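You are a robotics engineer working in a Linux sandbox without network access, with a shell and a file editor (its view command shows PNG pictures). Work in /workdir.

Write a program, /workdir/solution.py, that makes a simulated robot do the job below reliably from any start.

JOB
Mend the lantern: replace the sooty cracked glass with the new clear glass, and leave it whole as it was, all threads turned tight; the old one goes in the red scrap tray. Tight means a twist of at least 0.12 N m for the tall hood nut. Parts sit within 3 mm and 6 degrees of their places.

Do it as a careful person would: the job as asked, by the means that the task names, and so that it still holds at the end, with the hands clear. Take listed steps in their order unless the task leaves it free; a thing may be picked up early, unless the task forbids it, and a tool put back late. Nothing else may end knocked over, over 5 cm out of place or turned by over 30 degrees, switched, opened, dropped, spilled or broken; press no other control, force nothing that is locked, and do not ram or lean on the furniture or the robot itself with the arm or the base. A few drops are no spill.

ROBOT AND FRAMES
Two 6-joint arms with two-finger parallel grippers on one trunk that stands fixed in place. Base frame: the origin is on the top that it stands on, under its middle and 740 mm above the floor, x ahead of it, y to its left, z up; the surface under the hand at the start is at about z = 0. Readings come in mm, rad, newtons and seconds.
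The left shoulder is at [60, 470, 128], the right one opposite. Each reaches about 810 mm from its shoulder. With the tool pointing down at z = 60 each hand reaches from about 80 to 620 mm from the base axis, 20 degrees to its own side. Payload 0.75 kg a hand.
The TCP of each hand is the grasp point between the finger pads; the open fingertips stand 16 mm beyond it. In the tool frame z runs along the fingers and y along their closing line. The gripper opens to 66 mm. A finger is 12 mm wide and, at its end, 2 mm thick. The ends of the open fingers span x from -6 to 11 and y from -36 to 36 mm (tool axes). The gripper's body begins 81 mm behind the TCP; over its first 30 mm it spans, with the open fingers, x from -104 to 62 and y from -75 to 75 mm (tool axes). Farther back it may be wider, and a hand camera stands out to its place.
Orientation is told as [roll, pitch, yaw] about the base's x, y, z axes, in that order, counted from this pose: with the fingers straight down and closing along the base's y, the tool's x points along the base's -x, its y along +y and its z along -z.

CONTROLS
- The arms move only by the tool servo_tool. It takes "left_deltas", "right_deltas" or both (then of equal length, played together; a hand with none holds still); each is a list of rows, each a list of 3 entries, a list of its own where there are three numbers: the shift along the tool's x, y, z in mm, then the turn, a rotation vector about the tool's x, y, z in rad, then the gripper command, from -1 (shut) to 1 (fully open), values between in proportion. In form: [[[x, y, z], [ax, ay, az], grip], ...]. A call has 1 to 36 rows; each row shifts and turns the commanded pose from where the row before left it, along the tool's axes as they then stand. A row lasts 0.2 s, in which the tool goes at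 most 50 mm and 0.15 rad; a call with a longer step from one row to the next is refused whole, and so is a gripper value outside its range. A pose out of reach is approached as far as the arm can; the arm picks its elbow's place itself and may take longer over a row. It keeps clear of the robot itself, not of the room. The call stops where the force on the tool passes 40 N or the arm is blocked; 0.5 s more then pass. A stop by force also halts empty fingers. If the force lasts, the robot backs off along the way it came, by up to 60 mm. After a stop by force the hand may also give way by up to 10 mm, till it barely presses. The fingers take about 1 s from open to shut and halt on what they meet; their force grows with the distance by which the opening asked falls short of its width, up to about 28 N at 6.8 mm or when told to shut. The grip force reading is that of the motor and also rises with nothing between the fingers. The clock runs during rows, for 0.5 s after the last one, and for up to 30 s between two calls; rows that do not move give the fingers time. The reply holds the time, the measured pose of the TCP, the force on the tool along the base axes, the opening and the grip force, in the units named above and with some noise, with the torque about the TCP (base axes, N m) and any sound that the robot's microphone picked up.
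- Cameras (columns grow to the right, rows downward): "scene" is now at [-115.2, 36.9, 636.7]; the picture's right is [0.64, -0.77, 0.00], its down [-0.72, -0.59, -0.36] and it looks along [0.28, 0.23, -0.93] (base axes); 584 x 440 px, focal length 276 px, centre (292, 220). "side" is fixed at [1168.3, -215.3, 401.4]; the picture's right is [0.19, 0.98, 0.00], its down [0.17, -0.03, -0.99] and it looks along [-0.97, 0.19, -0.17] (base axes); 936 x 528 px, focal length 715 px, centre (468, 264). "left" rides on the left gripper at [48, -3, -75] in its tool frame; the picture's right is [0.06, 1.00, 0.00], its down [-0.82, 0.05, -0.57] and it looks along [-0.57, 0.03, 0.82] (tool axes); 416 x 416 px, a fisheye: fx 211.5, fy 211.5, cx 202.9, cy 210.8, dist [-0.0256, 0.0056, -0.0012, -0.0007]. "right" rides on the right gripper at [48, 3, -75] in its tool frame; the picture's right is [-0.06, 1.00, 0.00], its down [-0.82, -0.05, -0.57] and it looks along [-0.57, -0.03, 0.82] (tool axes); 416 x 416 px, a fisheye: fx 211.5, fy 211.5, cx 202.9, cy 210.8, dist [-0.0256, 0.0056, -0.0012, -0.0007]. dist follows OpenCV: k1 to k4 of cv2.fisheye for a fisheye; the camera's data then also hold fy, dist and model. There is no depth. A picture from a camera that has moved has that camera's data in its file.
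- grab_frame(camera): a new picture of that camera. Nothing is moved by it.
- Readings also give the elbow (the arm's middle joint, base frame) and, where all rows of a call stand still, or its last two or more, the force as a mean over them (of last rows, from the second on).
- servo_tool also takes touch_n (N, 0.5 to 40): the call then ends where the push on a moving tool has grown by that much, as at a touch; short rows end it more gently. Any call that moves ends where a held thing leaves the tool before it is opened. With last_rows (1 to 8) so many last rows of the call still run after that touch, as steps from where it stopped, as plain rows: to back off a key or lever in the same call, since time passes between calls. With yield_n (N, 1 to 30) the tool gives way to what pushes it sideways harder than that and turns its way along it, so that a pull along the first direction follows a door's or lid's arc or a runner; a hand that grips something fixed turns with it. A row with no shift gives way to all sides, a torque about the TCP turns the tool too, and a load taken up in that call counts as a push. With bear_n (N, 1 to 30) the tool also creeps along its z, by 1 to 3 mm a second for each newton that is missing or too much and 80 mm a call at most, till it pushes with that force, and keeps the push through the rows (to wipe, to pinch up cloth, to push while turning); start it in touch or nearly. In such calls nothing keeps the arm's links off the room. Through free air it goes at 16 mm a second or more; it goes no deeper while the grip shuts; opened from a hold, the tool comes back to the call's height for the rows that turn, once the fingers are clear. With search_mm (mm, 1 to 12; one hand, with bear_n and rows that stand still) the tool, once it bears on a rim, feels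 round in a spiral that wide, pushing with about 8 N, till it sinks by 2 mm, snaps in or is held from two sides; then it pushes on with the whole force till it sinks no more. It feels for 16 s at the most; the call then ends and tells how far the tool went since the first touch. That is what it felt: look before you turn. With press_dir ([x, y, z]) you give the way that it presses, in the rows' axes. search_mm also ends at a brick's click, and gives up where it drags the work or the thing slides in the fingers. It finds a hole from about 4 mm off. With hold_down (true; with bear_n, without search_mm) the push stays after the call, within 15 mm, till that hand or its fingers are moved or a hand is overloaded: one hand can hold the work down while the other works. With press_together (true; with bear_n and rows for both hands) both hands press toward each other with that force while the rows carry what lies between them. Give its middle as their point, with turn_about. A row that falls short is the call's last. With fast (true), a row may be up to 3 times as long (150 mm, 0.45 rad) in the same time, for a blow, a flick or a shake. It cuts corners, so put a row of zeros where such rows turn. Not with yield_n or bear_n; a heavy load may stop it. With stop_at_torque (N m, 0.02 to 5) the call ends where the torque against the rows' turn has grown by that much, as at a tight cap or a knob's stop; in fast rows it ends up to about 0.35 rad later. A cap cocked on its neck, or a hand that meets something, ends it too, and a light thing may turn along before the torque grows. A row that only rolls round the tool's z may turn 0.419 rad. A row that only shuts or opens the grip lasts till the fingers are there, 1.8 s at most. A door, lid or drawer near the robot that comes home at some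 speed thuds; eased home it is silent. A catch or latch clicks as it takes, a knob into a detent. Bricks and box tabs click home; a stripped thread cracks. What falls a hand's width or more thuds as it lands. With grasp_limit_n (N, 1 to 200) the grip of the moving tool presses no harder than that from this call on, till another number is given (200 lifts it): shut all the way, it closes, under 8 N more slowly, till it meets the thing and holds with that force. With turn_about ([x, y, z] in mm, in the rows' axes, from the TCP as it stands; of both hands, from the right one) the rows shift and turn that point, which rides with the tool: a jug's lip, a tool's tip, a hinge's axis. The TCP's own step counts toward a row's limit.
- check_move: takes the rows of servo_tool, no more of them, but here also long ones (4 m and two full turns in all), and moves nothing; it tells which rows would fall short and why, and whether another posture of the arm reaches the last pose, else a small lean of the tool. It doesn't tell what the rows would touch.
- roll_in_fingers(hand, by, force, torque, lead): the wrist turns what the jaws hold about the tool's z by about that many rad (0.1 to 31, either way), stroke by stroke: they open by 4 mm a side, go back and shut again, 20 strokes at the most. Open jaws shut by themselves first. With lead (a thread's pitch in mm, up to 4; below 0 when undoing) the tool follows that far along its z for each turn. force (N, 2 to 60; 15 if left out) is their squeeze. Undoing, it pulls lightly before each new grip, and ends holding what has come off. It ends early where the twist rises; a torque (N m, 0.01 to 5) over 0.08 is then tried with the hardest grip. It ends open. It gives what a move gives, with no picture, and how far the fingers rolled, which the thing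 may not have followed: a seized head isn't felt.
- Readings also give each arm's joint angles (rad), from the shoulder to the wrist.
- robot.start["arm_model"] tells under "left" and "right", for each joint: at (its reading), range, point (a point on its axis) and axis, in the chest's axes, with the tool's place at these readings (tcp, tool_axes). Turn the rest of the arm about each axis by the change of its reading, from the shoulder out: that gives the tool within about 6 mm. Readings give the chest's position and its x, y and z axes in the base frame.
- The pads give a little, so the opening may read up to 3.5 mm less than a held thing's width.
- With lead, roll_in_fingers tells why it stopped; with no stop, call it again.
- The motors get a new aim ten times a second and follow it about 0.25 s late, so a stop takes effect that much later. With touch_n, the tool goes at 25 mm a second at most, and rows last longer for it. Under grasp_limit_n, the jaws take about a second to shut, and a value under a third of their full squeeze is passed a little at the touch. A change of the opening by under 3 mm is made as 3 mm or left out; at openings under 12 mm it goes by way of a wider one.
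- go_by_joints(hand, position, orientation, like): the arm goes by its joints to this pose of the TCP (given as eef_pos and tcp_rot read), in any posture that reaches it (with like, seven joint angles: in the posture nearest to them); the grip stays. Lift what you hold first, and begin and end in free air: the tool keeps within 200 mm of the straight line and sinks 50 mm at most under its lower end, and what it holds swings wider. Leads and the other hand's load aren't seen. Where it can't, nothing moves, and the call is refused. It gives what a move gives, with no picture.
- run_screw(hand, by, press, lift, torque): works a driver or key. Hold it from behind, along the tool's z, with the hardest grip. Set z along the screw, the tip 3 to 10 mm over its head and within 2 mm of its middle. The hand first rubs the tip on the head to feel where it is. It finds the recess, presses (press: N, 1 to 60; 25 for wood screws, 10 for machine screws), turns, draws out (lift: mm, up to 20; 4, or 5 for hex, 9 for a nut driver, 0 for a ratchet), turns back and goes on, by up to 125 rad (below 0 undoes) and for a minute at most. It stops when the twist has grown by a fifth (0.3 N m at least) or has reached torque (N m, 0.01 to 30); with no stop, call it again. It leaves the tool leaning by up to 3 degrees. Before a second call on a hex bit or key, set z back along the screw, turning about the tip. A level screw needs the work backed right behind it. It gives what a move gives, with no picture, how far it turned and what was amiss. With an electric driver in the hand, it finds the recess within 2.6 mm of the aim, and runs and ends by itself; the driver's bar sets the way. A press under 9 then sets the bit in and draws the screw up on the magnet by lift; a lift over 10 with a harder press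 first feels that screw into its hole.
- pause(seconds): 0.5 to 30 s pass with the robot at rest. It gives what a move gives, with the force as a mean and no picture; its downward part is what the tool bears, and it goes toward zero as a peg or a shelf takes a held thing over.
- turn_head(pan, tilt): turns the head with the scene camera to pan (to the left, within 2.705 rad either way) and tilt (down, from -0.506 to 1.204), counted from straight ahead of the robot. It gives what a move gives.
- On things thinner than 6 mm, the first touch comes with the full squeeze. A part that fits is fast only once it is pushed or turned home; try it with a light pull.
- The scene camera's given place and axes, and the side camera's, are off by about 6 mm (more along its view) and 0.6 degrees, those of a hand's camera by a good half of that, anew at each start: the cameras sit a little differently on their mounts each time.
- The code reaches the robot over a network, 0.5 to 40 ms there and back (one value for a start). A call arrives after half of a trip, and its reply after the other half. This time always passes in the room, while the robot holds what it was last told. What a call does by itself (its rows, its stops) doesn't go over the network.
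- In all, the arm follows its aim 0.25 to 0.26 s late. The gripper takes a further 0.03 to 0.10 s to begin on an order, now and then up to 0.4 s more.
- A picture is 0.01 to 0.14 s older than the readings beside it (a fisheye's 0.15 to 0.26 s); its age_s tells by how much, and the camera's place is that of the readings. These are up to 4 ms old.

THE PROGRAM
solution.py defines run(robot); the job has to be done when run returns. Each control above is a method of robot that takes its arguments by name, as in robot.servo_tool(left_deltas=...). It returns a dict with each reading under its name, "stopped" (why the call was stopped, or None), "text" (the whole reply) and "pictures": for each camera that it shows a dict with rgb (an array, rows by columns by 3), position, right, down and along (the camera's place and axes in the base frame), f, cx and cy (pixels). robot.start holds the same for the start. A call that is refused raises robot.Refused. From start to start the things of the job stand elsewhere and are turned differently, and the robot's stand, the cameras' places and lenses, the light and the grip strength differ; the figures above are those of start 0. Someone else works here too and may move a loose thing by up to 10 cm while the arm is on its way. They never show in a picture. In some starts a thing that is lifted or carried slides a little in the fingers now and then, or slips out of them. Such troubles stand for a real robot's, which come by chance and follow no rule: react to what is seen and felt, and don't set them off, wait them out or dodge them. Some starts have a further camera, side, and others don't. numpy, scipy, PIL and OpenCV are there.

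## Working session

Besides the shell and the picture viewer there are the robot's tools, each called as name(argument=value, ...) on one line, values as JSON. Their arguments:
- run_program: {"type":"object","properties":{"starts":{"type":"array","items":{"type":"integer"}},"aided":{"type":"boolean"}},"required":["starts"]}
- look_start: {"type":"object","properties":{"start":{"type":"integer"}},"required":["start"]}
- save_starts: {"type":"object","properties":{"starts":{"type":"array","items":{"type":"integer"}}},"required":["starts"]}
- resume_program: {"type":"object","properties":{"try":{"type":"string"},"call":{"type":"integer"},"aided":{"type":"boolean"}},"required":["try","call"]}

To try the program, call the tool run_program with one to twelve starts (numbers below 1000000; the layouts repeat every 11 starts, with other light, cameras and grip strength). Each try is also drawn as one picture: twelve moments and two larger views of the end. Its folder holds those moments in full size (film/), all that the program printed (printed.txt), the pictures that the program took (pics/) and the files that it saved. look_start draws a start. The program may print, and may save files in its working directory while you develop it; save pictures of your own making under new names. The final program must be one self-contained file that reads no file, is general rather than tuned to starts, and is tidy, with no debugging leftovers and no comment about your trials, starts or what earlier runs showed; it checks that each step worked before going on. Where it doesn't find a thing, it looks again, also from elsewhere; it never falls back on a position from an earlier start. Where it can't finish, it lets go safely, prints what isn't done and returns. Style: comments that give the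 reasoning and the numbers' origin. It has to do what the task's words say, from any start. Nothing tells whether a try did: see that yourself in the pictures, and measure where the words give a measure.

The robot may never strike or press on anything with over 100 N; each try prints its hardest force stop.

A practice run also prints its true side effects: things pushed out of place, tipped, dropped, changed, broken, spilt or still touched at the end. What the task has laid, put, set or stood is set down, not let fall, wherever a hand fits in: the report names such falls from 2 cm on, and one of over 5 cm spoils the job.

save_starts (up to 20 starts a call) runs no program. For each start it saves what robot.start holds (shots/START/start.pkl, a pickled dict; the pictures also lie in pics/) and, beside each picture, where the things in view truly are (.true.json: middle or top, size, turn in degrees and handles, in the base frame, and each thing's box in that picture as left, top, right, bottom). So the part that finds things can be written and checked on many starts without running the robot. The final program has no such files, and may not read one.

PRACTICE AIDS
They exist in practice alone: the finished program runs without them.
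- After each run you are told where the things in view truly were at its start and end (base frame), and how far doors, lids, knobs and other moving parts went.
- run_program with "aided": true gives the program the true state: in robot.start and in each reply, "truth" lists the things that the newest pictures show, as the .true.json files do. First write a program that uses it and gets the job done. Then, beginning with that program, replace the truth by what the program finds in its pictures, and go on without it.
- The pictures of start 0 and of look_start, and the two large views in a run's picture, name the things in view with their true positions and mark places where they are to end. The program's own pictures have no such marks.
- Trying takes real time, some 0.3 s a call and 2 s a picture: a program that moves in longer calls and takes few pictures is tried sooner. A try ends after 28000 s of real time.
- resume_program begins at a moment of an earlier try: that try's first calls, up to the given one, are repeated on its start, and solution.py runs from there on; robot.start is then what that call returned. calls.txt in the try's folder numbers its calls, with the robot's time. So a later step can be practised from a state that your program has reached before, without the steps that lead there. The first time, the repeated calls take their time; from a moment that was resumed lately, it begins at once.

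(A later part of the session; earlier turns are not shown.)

View /workdir/dev/m.png

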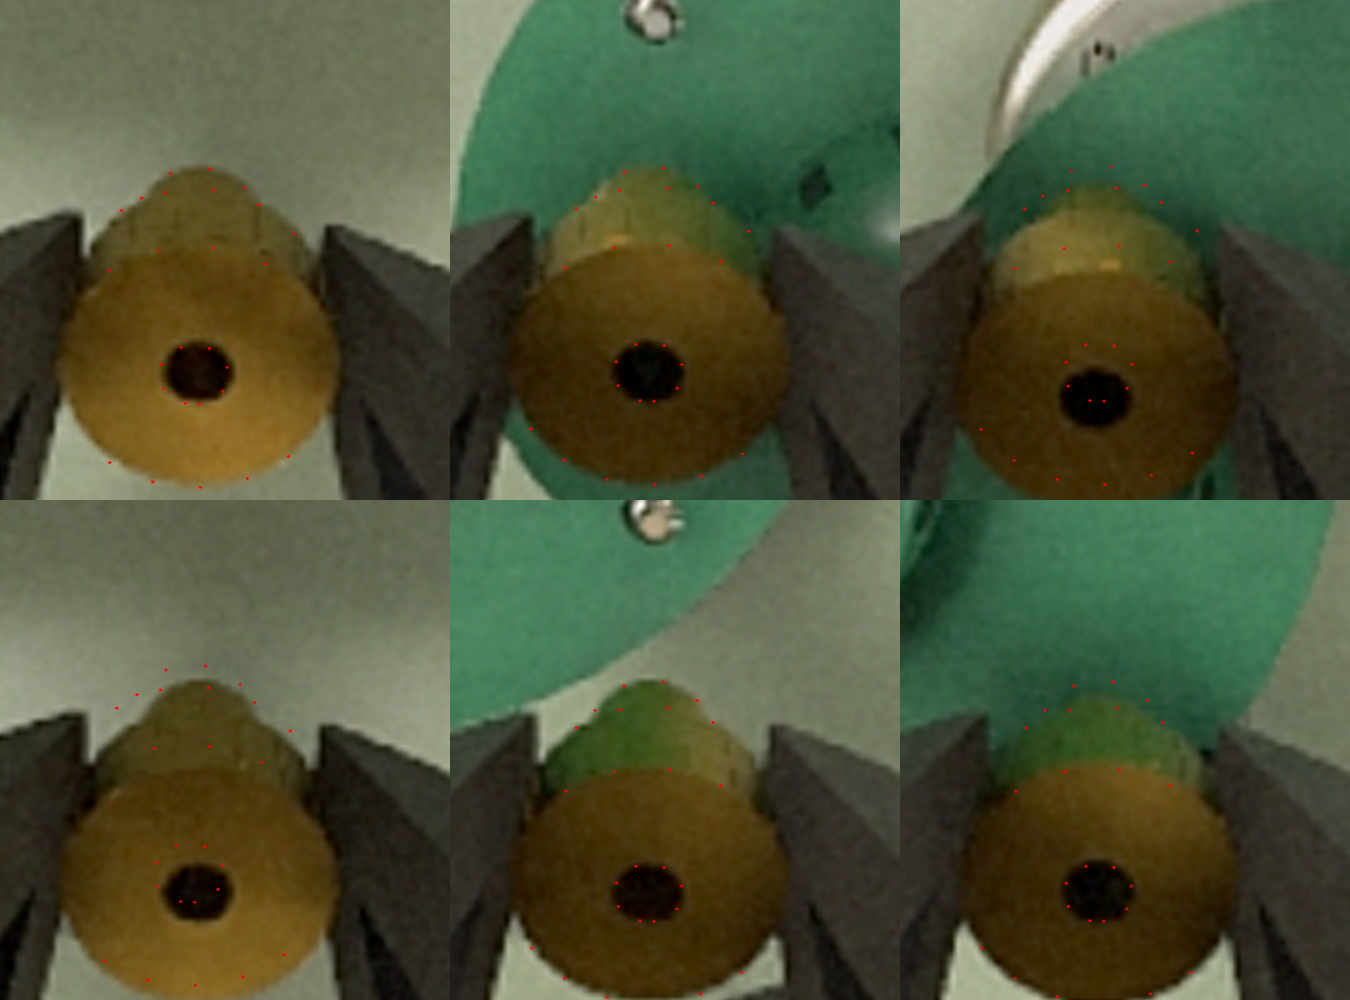

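```bash
cd /workdir; ls; wc -l src/*.py dev/*.py; cat src/10_geometry.py src/20_vision.py
```

```text
__pycache__
dev
pics
runs
shots
solution.py
src
start0
   160 src/10_geometry.py
   294 src/20_vision.py
   110 src/30_parts.py
    12 src/35_fingers.py
   293 src/40_arm.py
   182 src/50_room.py
   563 src/60_job.py
     1 dev/all.py
    37 dev/base0.py
    38 dev/base1.py
    46 dev/cal1.py
    24 dev/cal2.py
    38 dev/cal3.py
    41 dev/cal4.py
    36 dev/e1.py
    52 dev/e2.py
    80 dev/e3.py
    93 dev/e4.py
    65 dev/e5.py
    66 dev/e6.py
     5 dev/e7.py
    58 dev/elib.py
    13 dev/geo.py
    37 dev/geom0.py
    62 dev/harness.py
    10 dev/lag.py
    37 dev/lib.py
    30 dev/mont.py
    16 dev/ov.py
    13 dev/ov2.py
    12 dev/show.py
    11 dev/sub.py
    17 dev/t1.py
    26 dev/t10.py
    28 dev/t11.py
    19 dev/t12.py
     9 dev/t13.py
    11 dev/t2.py
     6 dev/t3.py
    16 dev/t4.py
    25 dev/t5.py
    10 dev/t6.py
     5 dev/t7.py
    14 dev/t8.py
    20 dev/t9.py
    92 dev/vis0.py
  2833 total
import copy
import functools
import itertools

import cv2
import numpy as np
from scipy.ndimage import gaussian_filter1d
from scipy.optimize import least_squares
from scipy.spatial.transform import Rotation

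# ----------------------------------------------------------------------------------------------
# Geometry.  Lengths are in mm, angles in rad; a pose is a 4 x 4 matrix.
# ----------------------------------------------------------------------------------------------

UP = np.array([0.0, 0.0, 1.0])
FINGERS_DOWN = np.diag([-1.0, 1.0, -1.0])       # the tool's axes at roll = pitch = yaw = 0


class Trouble(Exception):
    """A step that could not be done; the text says which."""


def rot_x(a):
    c, s = np.cos(a), np.sin(a)
    return np.array([[1.0, 0, 0], [0, c, -s], [0, s, c]])


def rot_y(a):
    c, s = np.cos(a), np.sin(a)
    return np.array([[c, 0, s], [0, 1.0, 0], [-s, 0, c]])


def rot_z(a):
    c, s = np.cos(a), np.sin(a)
    return np.array([[c, -s, 0], [s, c, 0], [0, 0, 1.0]])


def rot_exp(vector):
    return cv2.Rodrigues(np.array(vector, float))[0]


def rot_log(R):
    return Rotation.from_matrix(R).as_rotvec()


def pose(p=(0, 0, 0), R=np.eye(3)):
    T = np.eye(4)
    T[:3, :3], T[:3, 3] = R, p
    return T


def inv(T):
    return pose(-T[:3, :3].T @ T[:3, 3], T[:3, :3].T)


def apply(T, points):
    return np.asarray(points, float) @ T[:3, :3].T + T[:3, 3]


def nudge(v):
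    """The pose made of a shift v[:3] and a rotation vector v[3:]."""
    return pose(v[:3], rot_exp(v[3:6]))


def twist(T):
    """The inverse of nudge."""
    return np.r_[T[:3, 3], rot_log(T[:3, :3])]


def moved(T, shift):
    """T shifted along the base axes."""
    return pose(T[:3, 3] + shift, T[:3, :3])


def upright(xy, z=0.0, yaw=0.0):
    return pose([xy[0], xy[1], z], rot_z(yaw))


def pointing_down(p, yaw, lean=0.0):
    """A tool pose; lean swings the fingertips forward, the way that the hand camera looks."""
    return pose(p, rot_z(yaw) @ rot_y(-lean) @ FINGERS_DOWN)


def yaw_of(T):
    return np.arctan2(T[1, 0], T[0, 0])


def tilt_of(T):
    return np.arccos(min(abs(T[2, 2]), 1.0))


def bearing(v):
    return np.arctan2(v[1], v[0])


def heading(a):
    return np.array([np.cos(a), np.sin(a)])


def wrap(a, period=2 * np.pi):
    return (a + period / 2) % period - period / 2


def norm(v):
    return np.linalg.norm(v, axis=-1)


def ramp(x, none, full):
    """0 at none, 1 at full."""
    return np.clip((x - none) / (full - none), 0, 1)


def straight(A, B, step=25.0, turn=0.1):
    """Poses from A (left out) to B on a straight line."""
    shift, spin = B[:3, 3] - A[:3, 3], rot_log(A[:3, :3].T @ B[:3, :3])
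    n = int(max(1, np.ceil(norm(shift) / step), np.ceil(norm(spin) / turn)))
    return [pose(A[:3, 3] + shift * i / n, A[:3, :3] @ rot_exp(spin * i / n)) for i in range(1, n + 1)]


class Linkage:
    """One arm's six joints.  The lengths are those between the points of robot.start["arm_model"]."""
    UPPER = np.array([60.0, 0.0, 300.0])
    FOREARM, HAND = 300.0, 199.8
    # The joints' ranges less room for their reading errors; the elbow also stays bent a little,
    # since a stretched arm cannot correct its reach.
    LOW = np.array([-2.9, -1.7, 0.42, -1.2, 0.35, -2.92])
    HIGH = np.array([2.9, 1.17, 2.9, 1.2, 2.15, 2.92])

    def __init__(self, side):
        self.sign = 1 if side == "right" else -1        # the left arm counts its rolls the other way
        self.shoulder = np.array([60.0, -470.0 * self.sign, 128.0])

    def chain(self, q):
        """Elbow, wrist and tool pose at the joint angles q."""
        s = self.sign
        upper = rot_z(s * q[0]) @ rot_y(q[1])
        fore = upper @ rot_y(q[2])
        tool = fore @ rot_z(s * q[3]) @ rot_y(q[4]) @ rot_z(s * q[5])
        elbow = self.shoulder + upper @ self.UPPER
        wrist = elbow + fore[:, 2] * self.FOREARM
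        return elbow, wrist, pose(wrist + tool[:, 2] * self.HAND, tool)

    def forward(self, q):
        return self.chain(q)[2]

    def inverse(self, T):
        """The joint angles with the elbow up; beyond its reach the arm is stretched toward T."""
        w = T[:3, 3] - self.HAND * T[:3, 2] - self.shoulder
        a, b, crank = norm(self.UPPER), self.FOREARM, np.arctan2(self.UPPER[0], self.UPPER[2])
        bend = np.arccos(np.clip((w @ w - a * a - b * b) / (2 * a * b), -1, 1))
        lift = np.arctan2(norm(w[:2]), w[2]) - np.arctan2(b * np.sin(bend), a + b * np.cos(bend))
        M = (rot_z(bearing(w)) @ rot_y(lift + bend)).T @ T[:3, :3]
        s = self.sign
        return np.array([s * bearing(w), lift - crank, bend + crank, s * np.arctan2(M[1, 2], M[0, 2]),
                         np.arccos(np.clip(M[2, 2], -1, 1)), s * np.arctan2(M[2, 1], -M[2, 0])])

    def allows(self, q):
        return bool(np.all(q > self.LOW) and np.all(q < self.HIGH))


# ----------------------------------------------------------------------------------------------
# Pictures, and the fitting of known shapes to their edges.
# ----------------------------------------------------------------------------------------------

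class Picture:
    """A camera's picture with its lens model; self.pose is the camera's pose in the base frame."""

    def __init__(self, data):
        self.rgb = np.asarray(data["rgb"], np.float32)
        u, _, v = np.linalg.svd(np.column_stack([data["right"], data["down"], data["along"]]))
        self.pose = pose(data["position"], u @ v)
        self.f, self.dist = data["f"], data.get("dist")
        self.centre = np.array([data["cx"], data["cy"]]) - 0.5      # pixel middles at whole numbers
        rows, cols = self.rgb.shape[:2]
        self.clear = np.zeros((rows, cols), np.float32)             # 1 where the room is in view
        self.clear[3:-3, 3:-3] = 1
        if self.dist is not None:                                   # the fisheye's image circle
            self.clear[norm(np.dstack(np.meshgrid(np.arange(cols), np.arange(rows))) - self.centre) > 210] = 0

    def project(self, P):
        """Pixels of points given in the camera's frame."""
        if self.dist is None:
            return P[..., :2] / np.maximum(P[..., 2:], 1e-3) * self.f + self.centre
        r = np.maximum(norm(P[..., :2]), 1e-9)
        angle = np.arctan2(r, P[..., 2])
        a2, k = np.minimum(angle * angle, 1.7), self.dist
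        angle = angle * (1 + a2 * (k[0] + a2 * (k[1] + a2 * (k[2] + a2 * k[3]))))
        return P[..., :2] * (self.f * angle / r)[..., None] + self.centre

    def pixels(self, P):
        """Pixels of points given in the base frame."""
        return self.project(apply(inv(self.pose), P))

    def sample(self, uv, image=None, how=cv2.INTER_LINEAR):
        image = self.rgb if image is None else image
        flat = np.clip(uv, -50, 2000).astype(np.float32).reshape(-1, 2)
        spare = -len(flat) % 512                                    # remap wants a 2-D map of modest size
        grid = np.vstack([flat, np.zeros((spare, 2), np.float32)]).reshape(-1, 512, 2)
        out = cv2.remap(image, grid, None, how).reshape((-1,) + image.shape[2:])
        return out[:len(flat)].reshape(uv.shape[:-1] + image.shape[2:])

    def sees(self, uv):
        return self.sample(uv, self.clear) > 0.99

    def cover(self, P, margin=3):
        """Leave out the polygon P (camera frame) from all that is looked at."""
        outline = np.round(np.clip(self.project(P), -2000, 2000)).astype(np.int32)
        cv2.fillPoly(self.clear, [outline], 0)
        cv2.polylines(self.clear, [outline], True, 0, 2 * margin)

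    def cover_shape(self, shape, T):
        """Leave out all that a shape hides when it is at T (camera frame)."""
        for x, r, low, high in shape.solids:
            rims = apply(T, [(*(r * heading(a) + [x, 0]), z) for z in (low, high) for a in np.arange(0, 6.28, 0.13)])
            self.cover(rims[cv2.convexHull(self.project(rims).astype(np.float32), returnPoints=False)[:, 0]], 2)

    def tints(self):
        """Per pixel the logs of red over green, of blue over green, and of green, less the table's.

        The pale green table fills most of any view, so this takes out colour cast and exposure.
        """
        red, green, blue = np.log(cv2.GaussianBlur(self.rgb, (0, 0), 0.7) + 8).transpose(2, 0, 1)
        tints = np.dstack([red - green, blue - green, green])
        pale = (red < green - 0.02) & (red > green - 0.3) & (blue < green - 0.03) & (green > 4.2) & (self.clear > 0)
        return tints - np.median(tints[pale], axis=0) if pale.any() else tints

    def hues(self):
        """The same picture without its light and shade, which leaves just the edges between colours."""
        picture = copy.copy(self)
        picture.rgb = self.rgb - self.rgb[..., 1:2]
        return picture

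    def share(self, colour, P):
        """How well points (base frame) match a colour, from 0 to 1, and whether they are in view."""
        uv = self.pixels(P)
        return colour(*np.moveaxis(self.sample(uv, self.tints), -1, 0)), self.sees(uv)

    def edges(self, P, tangent, reach):
        """Search across a curve (camera frame) for the nearest clear edge within reach pixels.

        Gives the edge's pixels, the normals, and the step in colour per pixel (0 for none found).
        """
        uv = self.project(P)
        along = self.project(P + 0.1 * tangent) - uv
        along /= np.maximum(norm(along), 1e-9)[:, None]
        normal = along[:, ::-1] * [1, -1]
        s = np.arange(-reach - 3, reach + 3.01, 0.5)
        across = uv[:, None] + s[:, None] * normal[:, None]
        profile = sum(self.sample(across + k * along[:, None], how=cv2.INTER_CUBIC) for k in (-0.8, 0, 0.8)) / 3
        g = 2 * norm(gaussian_filter1d(profile, 1.2, axis=1, order=1))
        inner = g[:, 1:-1]
        peak = (inner >= g[:, :-2]) & (inner > g[:, 2:]) & (np.abs(s[1:-1]) <= reach)
        score = peak * np.sqrt(inner) * np.exp(-0.5 * (s[1:-1] / (0.7 * reach)) ** 2)
        i, row = score.argmax(1) + 1, np.arange(len(P))
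        before, top, after = g[row, i - 1], g[row, i], g[row, i + 1]
        found = (score.max(1) > 0) & (top > 4)                      # the grain stays under 4 levels a pixel
        offset = found * (s[i] + 0.25 * (before - after) / np.minimum(before - 2 * top + after, -1e-6))
        return uv + offset[:, None] * normal, normal, found * top


class Shape:
    """The edges of a thing in its own frame, and the upright cylinders that can hide them."""

    def __init__(self, *parts):
        self.curves = []            # each: points, tangents, and whether it is a ring round the axis
        self.walls, self.solids, self.boxes = [], [], []
        for part in parts:
            self.curves += part.curves
            self.walls += part.walls
            self.solids += part.solids

    def ring(self, r, z, x=0.0, arc=(0, 2 * np.pi)):
        n = int(np.clip(r * 3, 14, 150) * (arc[1] - arc[0]) / (2 * np.pi)) + 1
        a = arc[0] + (np.arange(n) + 0.5) * (arc[1] - arc[0]) / n
        P = np.column_stack([x + r * np.cos(a), r * np.sin(a), np.full(n, float(z))])
        self.curves.append((P, np.column_stack([-np.sin(a), np.cos(a), 0 * a]), x == 0))
        return self

    def edge(self, a, b, n):
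        along = np.subtract(b, a) / norm(np.subtract(b, a))
        self.curves.append((np.linspace(a, b, n), np.tile(along, (n, 1)), False))
        return self

    def box(self, length, width, height, flare=0.0):
        """A plain box under the origin, narrower by flare at its foot.  Only its outline against the table counts."""
        self.boxes.append((np.array([length, width]) / 2, height, flare))
        return self

    def solid(self, r, low, high, x=0.0):
        self.solids.append((x, r, low, high))
        return self

    def post(self, r, low, high, x=0.0):
        """A solid whose side shows an outline, which depends on where it is seen from."""
        self.walls.append((x, r, low, high))
        return self.solid(r, low, high, x)

    def at(self, x, z):
        """A copy that stands elsewhere in the plane y = 0."""
        other = Shape()
        other.curves = [(P + [x, 0, z], tangent, round_ and x == 0) for P, tangent, round_ in self.curves]
        other.walls, other.solids = ([(u + x, r, low + z, high + z) for u, r, low, high in cylinders]
                                     for cylinders in (self.walls, self.solids))
        return other

    def only(self, round_):
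        """Just the rings round the axis, which look alike however it is turned, or just the rest."""
        part = Shape()
        part.curves, part.solids = [c for c in self.curves if c[2] == round_], self.solids if round_ else []
        return part

    def hides(self, P, eye):
        sight = eye - P
        rise = np.where(np.abs(sight[:, 2]) < 1e-9, 1e-9, sight[:, 2])
        hidden = np.zeros(len(P), bool)
        for x, r, low, high in self.solids:                     # each taken 0.15 small, so as not to hide its own rim
            a, b = (low + 0.15 - P[:, 2]) / rise, (high - 0.15 - P[:, 2]) / rise
            first, last = np.maximum(np.minimum(a, b), 0), np.minimum(np.maximum(a, b), 1)
            off = P[:, :2] - [x, 0]
            t = np.clip(-(off * sight[:, :2]).sum(1) / np.maximum(norm(sight[:, :2]) ** 2, 1e-9), first, last)
            hidden |= (last > first) & (norm(off + t[:, None] * sight[:, :2]) < r - 0.15)
        return hidden

    def in_sight(self, T):
        """The edge points that a camera sees with the shape at T in its frame, and their tangents."""
        eye, outline = inv(T)[:3, 3], Shape(self)
        for x, r, low, high in self.walls:
            to_eye = eye[:2] - [x, 0]
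            if norm(to_eye) > max(1.3 * r, 0.15 * abs(eye[2] - high)):      # seen end on, a side has no outline
                for side in (-1, 1):
                    px, py = [x, 0] + r * heading(bearing(to_eye) + side * np.arccos(r / norm(to_eye)))
                    outline.edge((px, py, low + 1), (px, py, high - 1), int((high - low) / 4) + 2)
        for (half, height, flare), axis, side in itertools.product(self.boxes, (0, 1), (-1, 1)):
            foot = (side * eye[axis] - half[axis]) * height > flare * eye[2]        # that wall's outside is in view
            ends = np.full((2, 3), -height * foot)
            ends[:, axis], ends[:, 1 - axis] = side * (half[axis] - flare * foot), (half[1 - axis] - 14) * np.array([-1, 1])
            outline.edge(*ends, 40)
        P, tangent = (np.concatenate([curve[i] for curve in outline.curves]) for i in (0, 1))
        keep = ~self.hides(P, eye)
        return P[keep], tangent[keep]


def offsets(sideways=0.0, step=1.0, heights=(0.0,), turns=(0.0,)):
    """Rows of x, y, z and turn about z: a disc of shifts, at each of some heights and turns."""
    g = np.arange(-np.ceil(sideways / step), np.ceil(sideways / step) + 1) * step
    rows = np.stack(np.meshgrid(g, g, heights, turns), axis=-1).reshape(-1, 4)
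    return rows[norm(rows[:, :2]) <= sideways + step / 2]


def search(picture, shape, guess, trials, count=3):
    """Of the poses guess + offset (camera frame), the few distinct ones whose outline meets most edges."""
    P, tangent = shape.in_sight(guess)
    if len(P) < 6:
        return [guess]
    thin = max(1, len(P) // 70)
    spin = np.exp(1j * trials[:, 3:])

    def pixels(points):
        xy = (points[:, 0] + 1j * points[:, 1]) * spin
        placed = np.stack([xy.real, xy.imag, points[:, 2] + 0 * xy.real], axis=-1) + trials[:, None, :3]
        return picture.project(apply(guess, placed))

    uv = pixels(P[::thin])
    along = pixels(P[::thin] + 0.1 * tangent[::thin]) - uv
    along /= np.maximum(norm(along), 1e-9)[..., None]
    soft = cv2.GaussianBlur(picture.rgb, (0, 0), 0.9)
    du, dv = (picture.sample(uv, cv2.Sobel(soft, cv2.CV_32F, *d, scale=1 / 8)) for d in ((1, 0), (0, 1)))
    across = norm(du * along[..., 1:] - dv * along[..., :1]) - norm(du * along[..., :1] + dv * along[..., 1:])
    seen = picture.sees(uv)
    # Capped, so that a whole faint outline beats a few glaring edges.
    score = (seen * across / (np.abs(across) + 4)).sum(1) / np.maximum(seen.sum(1), 0.6 * uv.shape[1])
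    best = []
    while len(best) < count and score.max() > -2:
        i = score.argmax()
        best.append(guess @ pose(trials[i, :3], rot_z(trials[i, 3])))
        score[norm(uv - uv[i]).mean(1) < 3] = -2
    return best


class Fit:
    """A shape's pose in the camera's frame, found by pulling its outline onto the picture's edges.

    spread tells how far the first guess may be off: shift along and turn about the shape's own axes.
    Afterwards support is the share of the visible outline that lies on an edge, seen the number of
    points in sight, and info the inverse covariance that the picture alone gives to the pose.
    """
    EDGE_NOISE = 0.25       # px, scatter of single edge points about a true outline

    def __init__(self, picture, shape, guess, spread, reaches=(5, 3, 2, 1.5)):
        self.pose, prior = guess, np.diag(1 / np.square(spread))
        self.info, self.support, self.seen = np.zeros((6, 6)), 0.0, 0
        for reach in reaches:
            P, tangent = shape.in_sight(self.pose)
            keep = picture.sees(picture.project(apply(self.pose, P))) if len(P) else np.zeros(0, bool)
            P, tangent = P[keep], tangent[keep]
            self.seen = len(P)
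            if self.seen < 6:
                self.support = 0.0
                return
            uv, normal, step = picture.edges(apply(self.pose, P), tangent @ self.pose[:3, :3].T, reach)

            def misses(T):
                return ((picture.project(apply(T, P)) - uv) * normal).sum(1)

            noise = max(self.EDGE_NOISE, reach / 6)
            for scale in noise * np.array([4, 2, 1.4, 1, 1]):       # from lenient to strict with outliers
                miss = misses(self.pose)
                J = np.column_stack([(misses(self.pose @ nudge(d)) - miss) / 1e-4 for d in np.eye(6) * 1e-4])
                weight = np.minimum(step / 16, 1) ** 2 / (1 + (miss / scale) ** 2) / noise ** 2
                self.info = J.T @ (J * weight[:, None])
                pull = J.T @ (weight * miss) + prior @ twist(inv(guess) @ self.pose)
                self.pose = self.pose @ nudge(-np.linalg.solve(self.info + prior, pull))
            self.support = np.mean((step > 0) & (np.abs(misses(self.pose)) < 0.6))


def locate(picture, shape, guess, spread, trials, reaches=(4, 2.5, 1.5)):
    """The best fit from several offsets to a guess (base frame); its place is its pose in the base frame."""
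    picture = picture.hues if shape.boxes else picture
    starts = search(picture, shape, inv(picture.pose) @ guess, trials)
    fit = max((Fit(picture, shape, T, spread, reaches) for T in starts), key=lambda f: f.support * min(f.seen, 20))
    fit.place = picture.pose @ fit.pose
    return fit


class Pattern:
    """Points of an upright thing that show a colour, and points round it that do not."""

    def __init__(self, colour, inside, outside):
        self.colour, self.points = colour, np.vstack([inside, outside])
        self.weights = np.r_[np.full(len(inside), 1 / len(inside)), np.full(len(outside), -1 / len(outside))]

    def find(self, pictures, middle, half, step, turns=(0.0,), heights=(0.0,), shun=()):
        """Its best place within half of middle (x, y, z) and away from the places to shun: score (to 1) and pose."""
        rim, n = int(norm(self.points[:, :2]).max() / step) + 2, 2 * int(half / step) + 1
        g = (np.arange(n + 2 * rim) - rim - n // 2) * step
        xy = np.dstack(np.meshgrid(middle[0] + g, middle[1] + g, indexing="ij"))
        places = xy[rim:-rim, rim:-rim]
        allowed = np.all([norm(places - p) > 20 for p in shun] + [norm(places - middle[:2]) <= half], axis=0)
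        best = (-1.0, pose(middle))
        for z in middle[2] + np.array(heights):
            plans = {}
            for level in np.unique(self.points[:, 2]):
                views = [p.share(self.colour, np.dstack([xy, np.full(xy.shape[:2], z + level)])) for p in pictures]
                plans[level] = sum(seen * (match - 0.5) for match, seen in views) / np.maximum(
                    sum(seen for _, seen in views), 1)
            for turn in turns:
                cells = np.round((self.points @ rot_z(turn).T)[:, :2] / step).astype(int) + rim
                score = allowed * sum(w * plans[level][i:i + n, j:j + n]
                                      for (i, j), level, w in zip(cells, self.points[:, 2], self.weights))
                if score.max() > best[0]:
                    best = score.max(), upright(places.reshape(-1, 2)[score.argmax()], z, turn)
        return best
```

```bash
cd /workdir; cat src/30_parts.py src/35_fingers.py src/40_arm.py
```

```text
# ----------------------------------------------------------------------------------------------
# The things of the job.  Each has its origin in the middle of its top.  The sizes were measured
# on pictures of the calibrated hand camera, the colours as Picture.tints gives them.
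# ----------------------------------------------------------------------------------------------

def table_green(red, blue, light):
    return ramp(np.hypot(red, blue), 0.09, 0.05) * ramp(light, -1.0, -0.7)


def enamel_green(red, blue, light):
    return ramp(red, -0.15, -0.35)


def brass_yellow(red, blue, light):
    return ramp(blue, -0.25, -0.45) * ramp(red, 0.05, 0.15) * ramp(red + blue, 0.15, 0.0)


def tray_red(red, blue, light):
    return ramp(red, 0.35, 0.5) * ramp(red + blue, 0.3, 0.5) * ramp(light, -1.4, -1.0)


def board_orange(red, blue, light):
    return ramp(red, 0.12, 0.2) * ramp(red, 0.6, 0.5) * ramp(blue, 0.03, -0.05) * ramp(light, -0.9, -0.6)


def paper_white(red, blue, light):
    return ramp(np.minimum(red, blue), 0.02, 0.06) * ramp(red, 0.3, 0.2) * ramp(light, -0.6, -0.3)


def circles(radii, z, n=24):
    return np.array([(*(r * heading(2 * np.pi * i / n)), z) for r in radii for i in range(n)])


def frames(length, width, insets, z):
    """Points along a rectangle's sides, at each inset from them."""
    return np.array([(*(np.array(p) * s * [length / 2 - d, width / 2 - d]), z) for d in insets for s in (-1, 1)
                     for t in np.linspace(-0.8, 0.8, 6) for p in ((t, 1), (1, t))])


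class Kind:
    """What is known beforehand about one kind of thing."""

    def __init__(self, height, radius, shape=None, pattern=None, period=0.0, seat=None, grip=None):
        self.height, self.radius, self.shape, self.pattern = height, radius, shape, pattern
        self.period = period        # the turn after which it looks the same; 0 for a round thing
        self.seat = seat            # the height of its top over the table when it is on the lantern
        if grip:
            # Its width between the pads, the opening to come down with, the TCP's height over its top, and
            # the squeeze in N.
            self.width, self.opening, self.grip_z, self.squeeze = grip


STUD_X, STUD_R, HOLE_R = 52.0, 2.9, 3.3


def tank_shape():
    """The deck, the mantle, and the two rods, each with a shoulder for the collar and a threaded stud above it."""
    shape = Shape().ring(58.0, -83.5).solid(58.0, -86.0, -83.5).solid(12.0, -83.5, -24.0)
    for x in (-STUD_X, STUD_X):
        shape.ring(5.8, -13.3, x).solid(5.8, -16.0, -13.3, x).ring(STUD_R, -0.8, x).post(STUD_R, -13.0, -0.8, x)
    return shape


def collar_shape():
    """A tube on a disc with two ears."""
    shape = Shape().ring(15.8, 0.0).ring(19.0, 0.0).solid(19.0, -16.0, 0.0).solid(37.0, -19.0, -16.0)
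    for s in (-1, 1):
        shape.ring(37.0, -16.3, arc=s * np.pi / 2 + np.array([-1.28, 1.28])).ring(HOLE_R, -16.0, s * STUD_X)
        shape.edge((s * 61.0, -5.0, -16.3), (s * 61.0, 5.0, -16.3), 6)
        for y in (-9.0, 9.0):
            shape.edge((s * 38.0, y, -16.3), (s * 57.0, y, -16.3), 12)
        for x in (38.0, 45.0, 52.0):
            shape.solid(9.0, -19.0, -16.0, s * x)
    return shape


def hood_shape():
    """A flat brim with two holes, and a dome."""
    shape = Shape().ring(64.0, -26.6).solid(64.0, -29.0, -26.6).solid(25.0, -26.6, -7.0).solid(16.0, -7.0, -2.0)
    return shape.ring(HOLE_R, -26.6, -STUD_X).ring(HOLE_R, -26.6, STUD_X)


def nut_shape():
    """A knurled head with a bore, on a thinner shank."""
    head = Shape().ring(11.0, 0.0).ring(2.7, 0.0).post(11.0, -12.0, 0.0).ring(11.0, -12.0)
    return head.post(6.5, -30.0, -12.0).ring(6.5, -30.0)


def leaflet_points(across, heights):
    """Points of the leaflet's sheet, which leans back by 31 degrees; across is a list of y."""
    return np.array([(0.6 * z, y, z) for z in heights for y in across])


TANK = Kind(149.0, 66.0, tank_shape(), period=np.pi)
GLASS = Kind(70.0, 29.0, Shape().ring(29.0, 0.0).ring(26.0, 0.0).solid(29.0, -70.0, 0.0), seat=136.0, grip=(58.0, 66.0, -8.0, 10))
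COLLAR = Kind(19.0, 62.0, collar_shape(), period=np.pi, seat=155.0, grip=(37.6, 52.0, 2.5, 12))
HOOD = Kind(29.0, 64.0, hood_shape(), Pattern(enamel_green, circles((44, 52, 60), -26.6), circles((68, 75), -26.6)),
            np.pi, seat=168.0, grip=(49.7, 66.0, -6.0, 15))
NUT = Kind(30.0, 11.0, nut_shape(), Pattern(brass_yellow, circles((5, 8.5), 0.0, 12), circles((18,), 0.0, 12)),
           seat=172.0, grip=(21.0, 32.0, 3.0, 10))
TRAY = Kind(25.0, 85.0, Shape().box(130.0, 110.0, 25.0, 6.0),
            Pattern(tray_red, frames(130, 110, (6, 16, 35), 0.0), frames(130, 110, (-8, -16), 0.0)), np.pi)
BOARD = Kind(8.0, 78.0, Shape().box(110.0, 110.0, 8.0),
             Pattern(board_orange, frames(110, 110, (4, 12, 30), 0.0), frames(110, 110, (-5, -12), 0.0)), np.pi / 2)
LEAFLET = Pattern(paper_white, leaflet_points(np.linspace(-200, 200, 9), (15, 75, 135, 195, 255)),
                  np.vstack([leaflet_points((-230, 230), (15, 75, 135, 195, 255)),
                             leaflet_points(np.linspace(-200, 200, 5), (-15, 290))]))


def finger_edges(width):
    shape = Shape()
    for s in (-1, 1):
        for a, b, n in FINGER_EDGES:
            shape.edge(*[(x, s * (y + width / 2), z) for x, y, z in (a, b)], n)
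    return shape

FINGER_EDGES = (((6.32, 0.0, 15.46), (1.16, 0.0, 15.3), 6), ((8.99, 3.2, 12.34), (16.43, 19.63, -24.95), 24),
                ((-2.34, 0.24, 12.18), (-21.8, 5.69, -40.51), 30))
FINGER_OUTLINE = np.array([(-1.2, 0, 15.4), (8.4, 0, 15.6), (8.4, 1.9, 15.4), (18, 23, -33), (22, 60, -33), (22, 110, -70),
                           (-20, 60, -75), (-26, 4, -75), (-26, 6.8, -52)])

# ----------------------------------------------------------------------------------------------
# The arms.
# ----------------------------------------------------------------------------------------------

def camera_mount(side):
    """The hand camera's nominal pose in the tool frame, from the robot's data."""
    s = 1 if side == "right" else -1
    u, _, v = np.linalg.svd([[-0.06 * s, -0.8167, -0.574], [0.9982, -0.049 * s, -0.0346 * s], [0, -0.575, 0.818]])
    return pose([48.0, 2.8 * s, -74.3], u @ v)


class Calibration:
    """What the pictures have taught about an arm: where its tool and camera truly are.

    The joints' readings are off by amounts that stay the same through a start, shoulder and elbow
    sag with the reach, and the camera sits off its mount.  These 14 numbers are fitted, along with
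    the place of one upright thing (the mark), to sightings of it and of the hand's own fingers.
    """
    SPREAD = np.r_[0.025, 0.015, 0.025, 0.05, 0.025, 0.05,      # joint offsets: together the stated 2 to 6 degrees
                   3.0, 3.0, 7.0, 0.005, 0.005, 0.005,          # camera: the stated 3 mm and 0.3 degrees
                   0.005, 0.01,                                 # sag at full reach
                   8.0, 8.0, 0.2, 0.1]                          # the mark: x, y as surveyed, its known height, its turn
    # What the readings cannot repeat: an encoder step is 0.0015 rad, and the gears have play.
    SLACK = np.diag(np.square([0.35, 0.35, 0.35, 0.003, 0.003, 0.003]))
    FINGER_SLACK = np.diag(np.square([0.15, 0.15, 0.15, 0.002, 0.002, 0.002]))

    def __init__(self, links, side):
        self.links, self.nominal = links, camera_mount(side)
        self.values, self.surveyed = np.zeros(18), np.eye(4)
        self.sightings, self.fingers = [], []

    def error(self, q, v=None):
        """True joint angles less the readings."""
        v = self.values if v is None else v
        upper, fore = np.sin(q[1] + 0.2), np.sin(q[1] + q[2])
        return v[:6] + np.r_[0, v[12] * (upper + fore) / 2, v[13] * fore, 0, 0, 0]

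    def mount(self, v=None):
        return self.nominal @ nudge((self.values if v is None else v)[6:12])

    def mark(self, v=None):
        v = self.values if v is None else v
        return self.surveyed @ pose(v[14:17], rot_z(v[17]))

    def true_pose(self, q, v=None):
        return self.links.forward(q + self.error(q, v))

    def readings_for(self, T):
        q = self.links.inverse(T)
        return q - self.error(q - self.error(q))

    def begin(self, mark):
        """Start afresh on a mark that stands at about this pose."""
        self.surveyed, self.sightings = mark, []
        self.values[14:] = 0

    @staticmethod
    def weights(fit, slack):
        return np.linalg.cholesky(np.linalg.inv(np.linalg.inv(fit.info + 1e-6 * np.eye(6)) + slack)).T

    def saw_mark(self, q, fit):
        """Take in a sighting.  Gives the worst of all sightings' misses, in units of their expected scatter."""
        self.sightings.append((q, inv(fit.pose), self.weights(fit, self.SLACK)))
        return self.solve()

    def saw_fingers(self, fit):
        self.fingers.append((inv(fit.pose), self.weights(fit, self.FINGER_SLACK)))
        self.solve()

    def solve(self):
        def misses(v):
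            mount, mark = self.mount(v), self.mark(v)
            return np.concatenate(
                [v / self.SPREAD] + [W @ twist(seen @ inv(mount)) for seen, W in self.fingers]
                + [W @ twist(seen @ inv(self.true_pose(q, v) @ mount) @ mark) for q, seen, W in self.sightings])

        self.values = least_squares(misses, self.values, x_scale=self.SPREAD, loss="soft_l1", f_scale=2.0, max_nfev=20).x
        return np.abs(misses(self.values)[len(self.values):]).max()


class Arm:
    """An arm that is moved by true poses: calibration and the joints' friction are allowed for."""
    # Half the band in which a joint's friction lets its command move without it, from small steps to and fro.
    PLAY = np.radians([0.1, 0.42, 0.3, 0.16, 0.2, 0.1])

    def __init__(self, robot, side):
        self.robot, self.side = robot, side
        self.links = Linkage(side)
        self.cal, self.calibrated = Calibration(self.links, side), False
        self.load, self.grasp = None, None          # the thing that it holds, and that thing's pose in the tool frame
        self.take(robot.start)
        self.grip = float(np.clip(self.width / 33.0 - 1, -1, 1))
        self.forget_command()

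    # -- state

    def take(self, reply):
        s = self.side
        axes = Rotation.from_euler("xyz", reply[s + "_tcp_rot"]).as_matrix() @ FINGERS_DOWN
        self.q = self.links.inverse(pose(reply[s + "_eef_pos"], axes))
        self.width = reply[s + "_gripper_width"]
        self.force = np.array(reply.get(s + "_mean force", reply[s + "_wrist_force"]))
        self.twisting = -np.array(reply[s + "_ft_torque"]) @ axes[:, 2]     # N m against a roll about the tool's z
        self.reply = reply

    def forget_command(self):
        """After a stop the robot takes the measured pose for the commanded one."""
        self.command, self.lean = self.q.copy(), np.zeros(6)

    @property
    def tool(self):
        return self.cal.true_pose(self.q)

    def azimuth(self, p):
        return bearing(p[:2] - self.links.shoulder[:2])

    def distance(self, p):
        return norm(p[:2] - self.links.shoulder[:2])

    def reaches(self, T):
        return self.links.allows(self.cal.readings_for(T))

    # -- moving

    def rows(self, commands, step=45.0, turn=0.14):
        """The rows that lead through these joint angles; the robot takes 50 mm and 0.15 rad a row."""
        rows, last = [], self.links.forward(self.command)
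        for q in commands:
            for T in straight(last, self.links.forward(q), step, turn):
                change = twist(inv(last) @ T)
                rows.append([change[:3].tolist(), change[3:].tolist(), self.grip])
                last = T
        return rows

    def run_rows(self, rows, **options):
        """Gives why the rows did not run to their end, or None."""
        for i in range(0, len(rows), 36):
            self.take(self.robot.servo_tool(**{self.side + "_deltas": rows[i:i + 36]}, **options))
            if self.reply["stopped"] or "out of reach" in self.reply["text"]:
                self.forget_command()
                return self.reply["stopped"] or "out of reach"
        return None

    def send(self, commands, **options):
        """Run through a list of commanded joint angles.  Gives why it stopped, or None."""
        before, lag = self.q, self.command - self.q
        stopped = self.run_rows(self.rows(commands), **options)
        if not stopped:
            self.command = commands[-1]
            crept = np.clip(self.lean + (self.command - self.q - lag) / self.PLAY, -1, 1)
            self.lean = np.where(np.abs(self.q - before) > np.radians(0.1), np.sign(self.q - before), crept)
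        return stopped

    def follow(self, joints, rest=1, **options):
        """Go through the given readings, with each joint's command led by its friction's band."""
        commands, last, lean = [], self.q, self.lean
        bias = self.command - self.q - self.lean * self.PLAY
        for q in joints:
            turning = np.abs(q - last) > np.radians(0.04)
            lean = np.where(turning, np.sign(q - last), lean)
            last = np.where(turning, q, last)
            commands.append(q + bias + lean * self.PLAY)
        return self.send(commands + commands[-1:] * rest, **options)

    def go(self, T, step=10.0, **options):
        """A straight move to the true pose T."""
        return self.follow([self.cal.readings_for(P) for P in straight(self.tool, T, step)], **options)

    def miss(self, T, point):
        """How far a point of the tool is from where the pose T has it, and the turn that is missing (base axes)."""
        now = self.tool
        return apply(T, point) - apply(now, point), rot_log(T[:3, :3] @ now[:3, :3].T)

    def creep(self, shift, turn, point):
        """A small shift of a point of the tool, and a turn about the vertical, with the wrist's bends left alone.

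        Those two joints stick and then jump by half a degree, which is 2 mm at the fingertips.
        """
        now = self.tool
        joints = [0, 1, 2, 5] if turn else [0, 1, 2]
        effects = []
        for j in joints:
            T = self.cal.true_pose(self.q + 1e-4 * np.eye(6)[j])
            effects.append(np.r_[apply(T, point) - apply(now, point), rot_log(T[:3, :3] @ now[:3, :3].T)[2]] / 1e-4)
        q = self.q.copy()
        q[joints] += 0.8 * np.linalg.solve(np.array(effects).T[:len(joints)], np.r_[shift, turn][:len(joints)])
        return self.follow([q], rest=0)

    def settle(self, T, point=(0, 0, 0), within=0.4, arm=0.0, heights=1.2):
        """Small steps till a point of the tool is where the pose T has it.  Gives the miss sideways.

        arm is how far from that point something else has to be in place, so that the turn about the vertical
        counts too.  The joints stick and slip, so each step is partly chance, and the demand eases as steps are spent.
        """
        for attempt in range(20):
            shift, turn = self.miss(T, point)
            slack = within * (1 + attempt / 8)
            high, turned = abs(shift[2]) > heights * (1 + attempt / 8), abs(turn[2]) * arm > 0.8 * slack
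            if attempt < 4 and norm(turn[:2]) > 0.015:
                stopped = self.follow([self.q + 0.85 * (self.cal.readings_for(T) - self.q)], rest=0)
            elif high or turned or norm(shift[:2]) > slack:
                stopped = self.creep(shift * [1, 1, high], turn[2] * turned, point)
            else:
                break
            if stopped:
                break
        return norm(self.miss(T, point)[0][:2])

    def lower(self, T, point, entry=0.0, within=0.4, arm=0.0, beyond=7.0):
        """Let what is held down toward the pose T till it bears on something.

        It is steered over its place till it is entry above T, where it meets what guides it; the hand starts
        6 mm or more above that.  Gives the height over T at which it ended.
        """
        pushes, lags, steered = [], [], False
        trace = []  #D
        for _ in range(60):
            shift = self.miss(T, point)[0]
            height = -shift[2]
            trace.append(height)  #D
            if height < -beyond:
                break
            if not steered and height < entry + 3.5:
                self.settle(moved(T, height * UP), point, within, arm, heights=3.0)
                steered = True
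                note('  steered', self.miss(T, point)[0], np.degrees(self.miss(T, point)[1]))  #D
                continue
            aim = moved(T, height * UP) if not steered else self.tool
            if self.follow([self.cal.readings_for(moved(aim, -1.8 * UP))], rest=0):
                break
            # Sinking freely, the force reads the joints' friction alone, steady to about 1 N; the arm gives 2 N a mm.
            if len(pushes) >= 2 and self.force[2] > np.median(pushes[:5]) + 5.0:
                self.send([self.q + np.median(lags[:5], axis=0)])       # take the push off before the fingers open
                break
            pushes.append(self.force[2])
            lags.append(self.command - self.q)
        note('  pushes', np.array(pushes + [self.force[2]]), np.array(trace))  #D
        return -self.miss(T, point)[0][2]

    def roll(self, angle, rate=0.4, **options):
        """Turn the wrist alone, about the tool's z, by rate a row at the most."""
        n = int(np.ceil(abs(angle) / rate))
        stopped = self.run_rows([[[0, 0, 0], [0, 0, angle / n], self.grip]] * n, **options) if n else None
        if n and not stopped:
            self.command = self.command + np.r_[np.zeros(5), self.links.sign * angle]
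            self.lean = np.r_[self.lean[:5], np.sign(self.links.sign * angle)]
        return stopped

    def open_to(self, width):
        self.grip = float(np.clip(width / 33.0 - 1, -1, 1))
        self.send([self.command])

    def shut(self, squeeze):
        self.grip = -1.0
        self.send([self.command], grasp_limit_n=squeeze)

    def pause(self, seconds=0.5):
        self.take(self.robot.pause(seconds=seconds))

    def steady_twist(self, n=6):
        """The twist on the wrist as a mean: single readings scatter by 0.025 N m."""
        readings = [self.twisting]
        while len(readings) < n:
            self.pause()
            readings.append(self.twisting)
        return np.mean(readings)

    # -- looking

    def look(self, mask_fingers=True):
        """A picture of the hand camera, with its calibrated pose."""
        self.pause()        # a picture is up to 0.26 s old, and the arm is as late again
        picture = Picture(self.robot.grab_frame(camera=self.side)["pictures"][self.side])
        picture.pose = self.tool @ self.cal.mount()
        if mask_fingers:
            for s in (-1, 1):
                corners = (FINGER_OUTLINE + [0, self.width / 2, 0]) * [1, s, 1]
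                outline = np.vstack([np.linspace(a, b, 6) for a, b in zip(corners, np.roll(corners, -1, 0))])
                picture.cover(apply(inv(self.cal.mount()), outline))
            picture.clear[345:] = 0                                 # the gripper's body
        return picture

    def look_at_fingers(self):
        """The empty fingers' edges tell where the camera sits on the hand."""
        picture, shape = self.look(mask_fingers=False), finger_edges(self.width)
        spread = [4, 4, 4, 0.005, 0.005, 0.005]
        shifts = (-8, 0, 8) if not self.cal.fingers else (0,)
        fit = max((Fit(picture, shape, inv(self.cal.mount() @ pose([0, 0, z])), spread, (9, 6, 4, 2.5, 1.5))
                   for z in shifts), key=lambda f: f.support)
        if fit.support > 0.7:
            self.cal.saw_fingers(fit)
```

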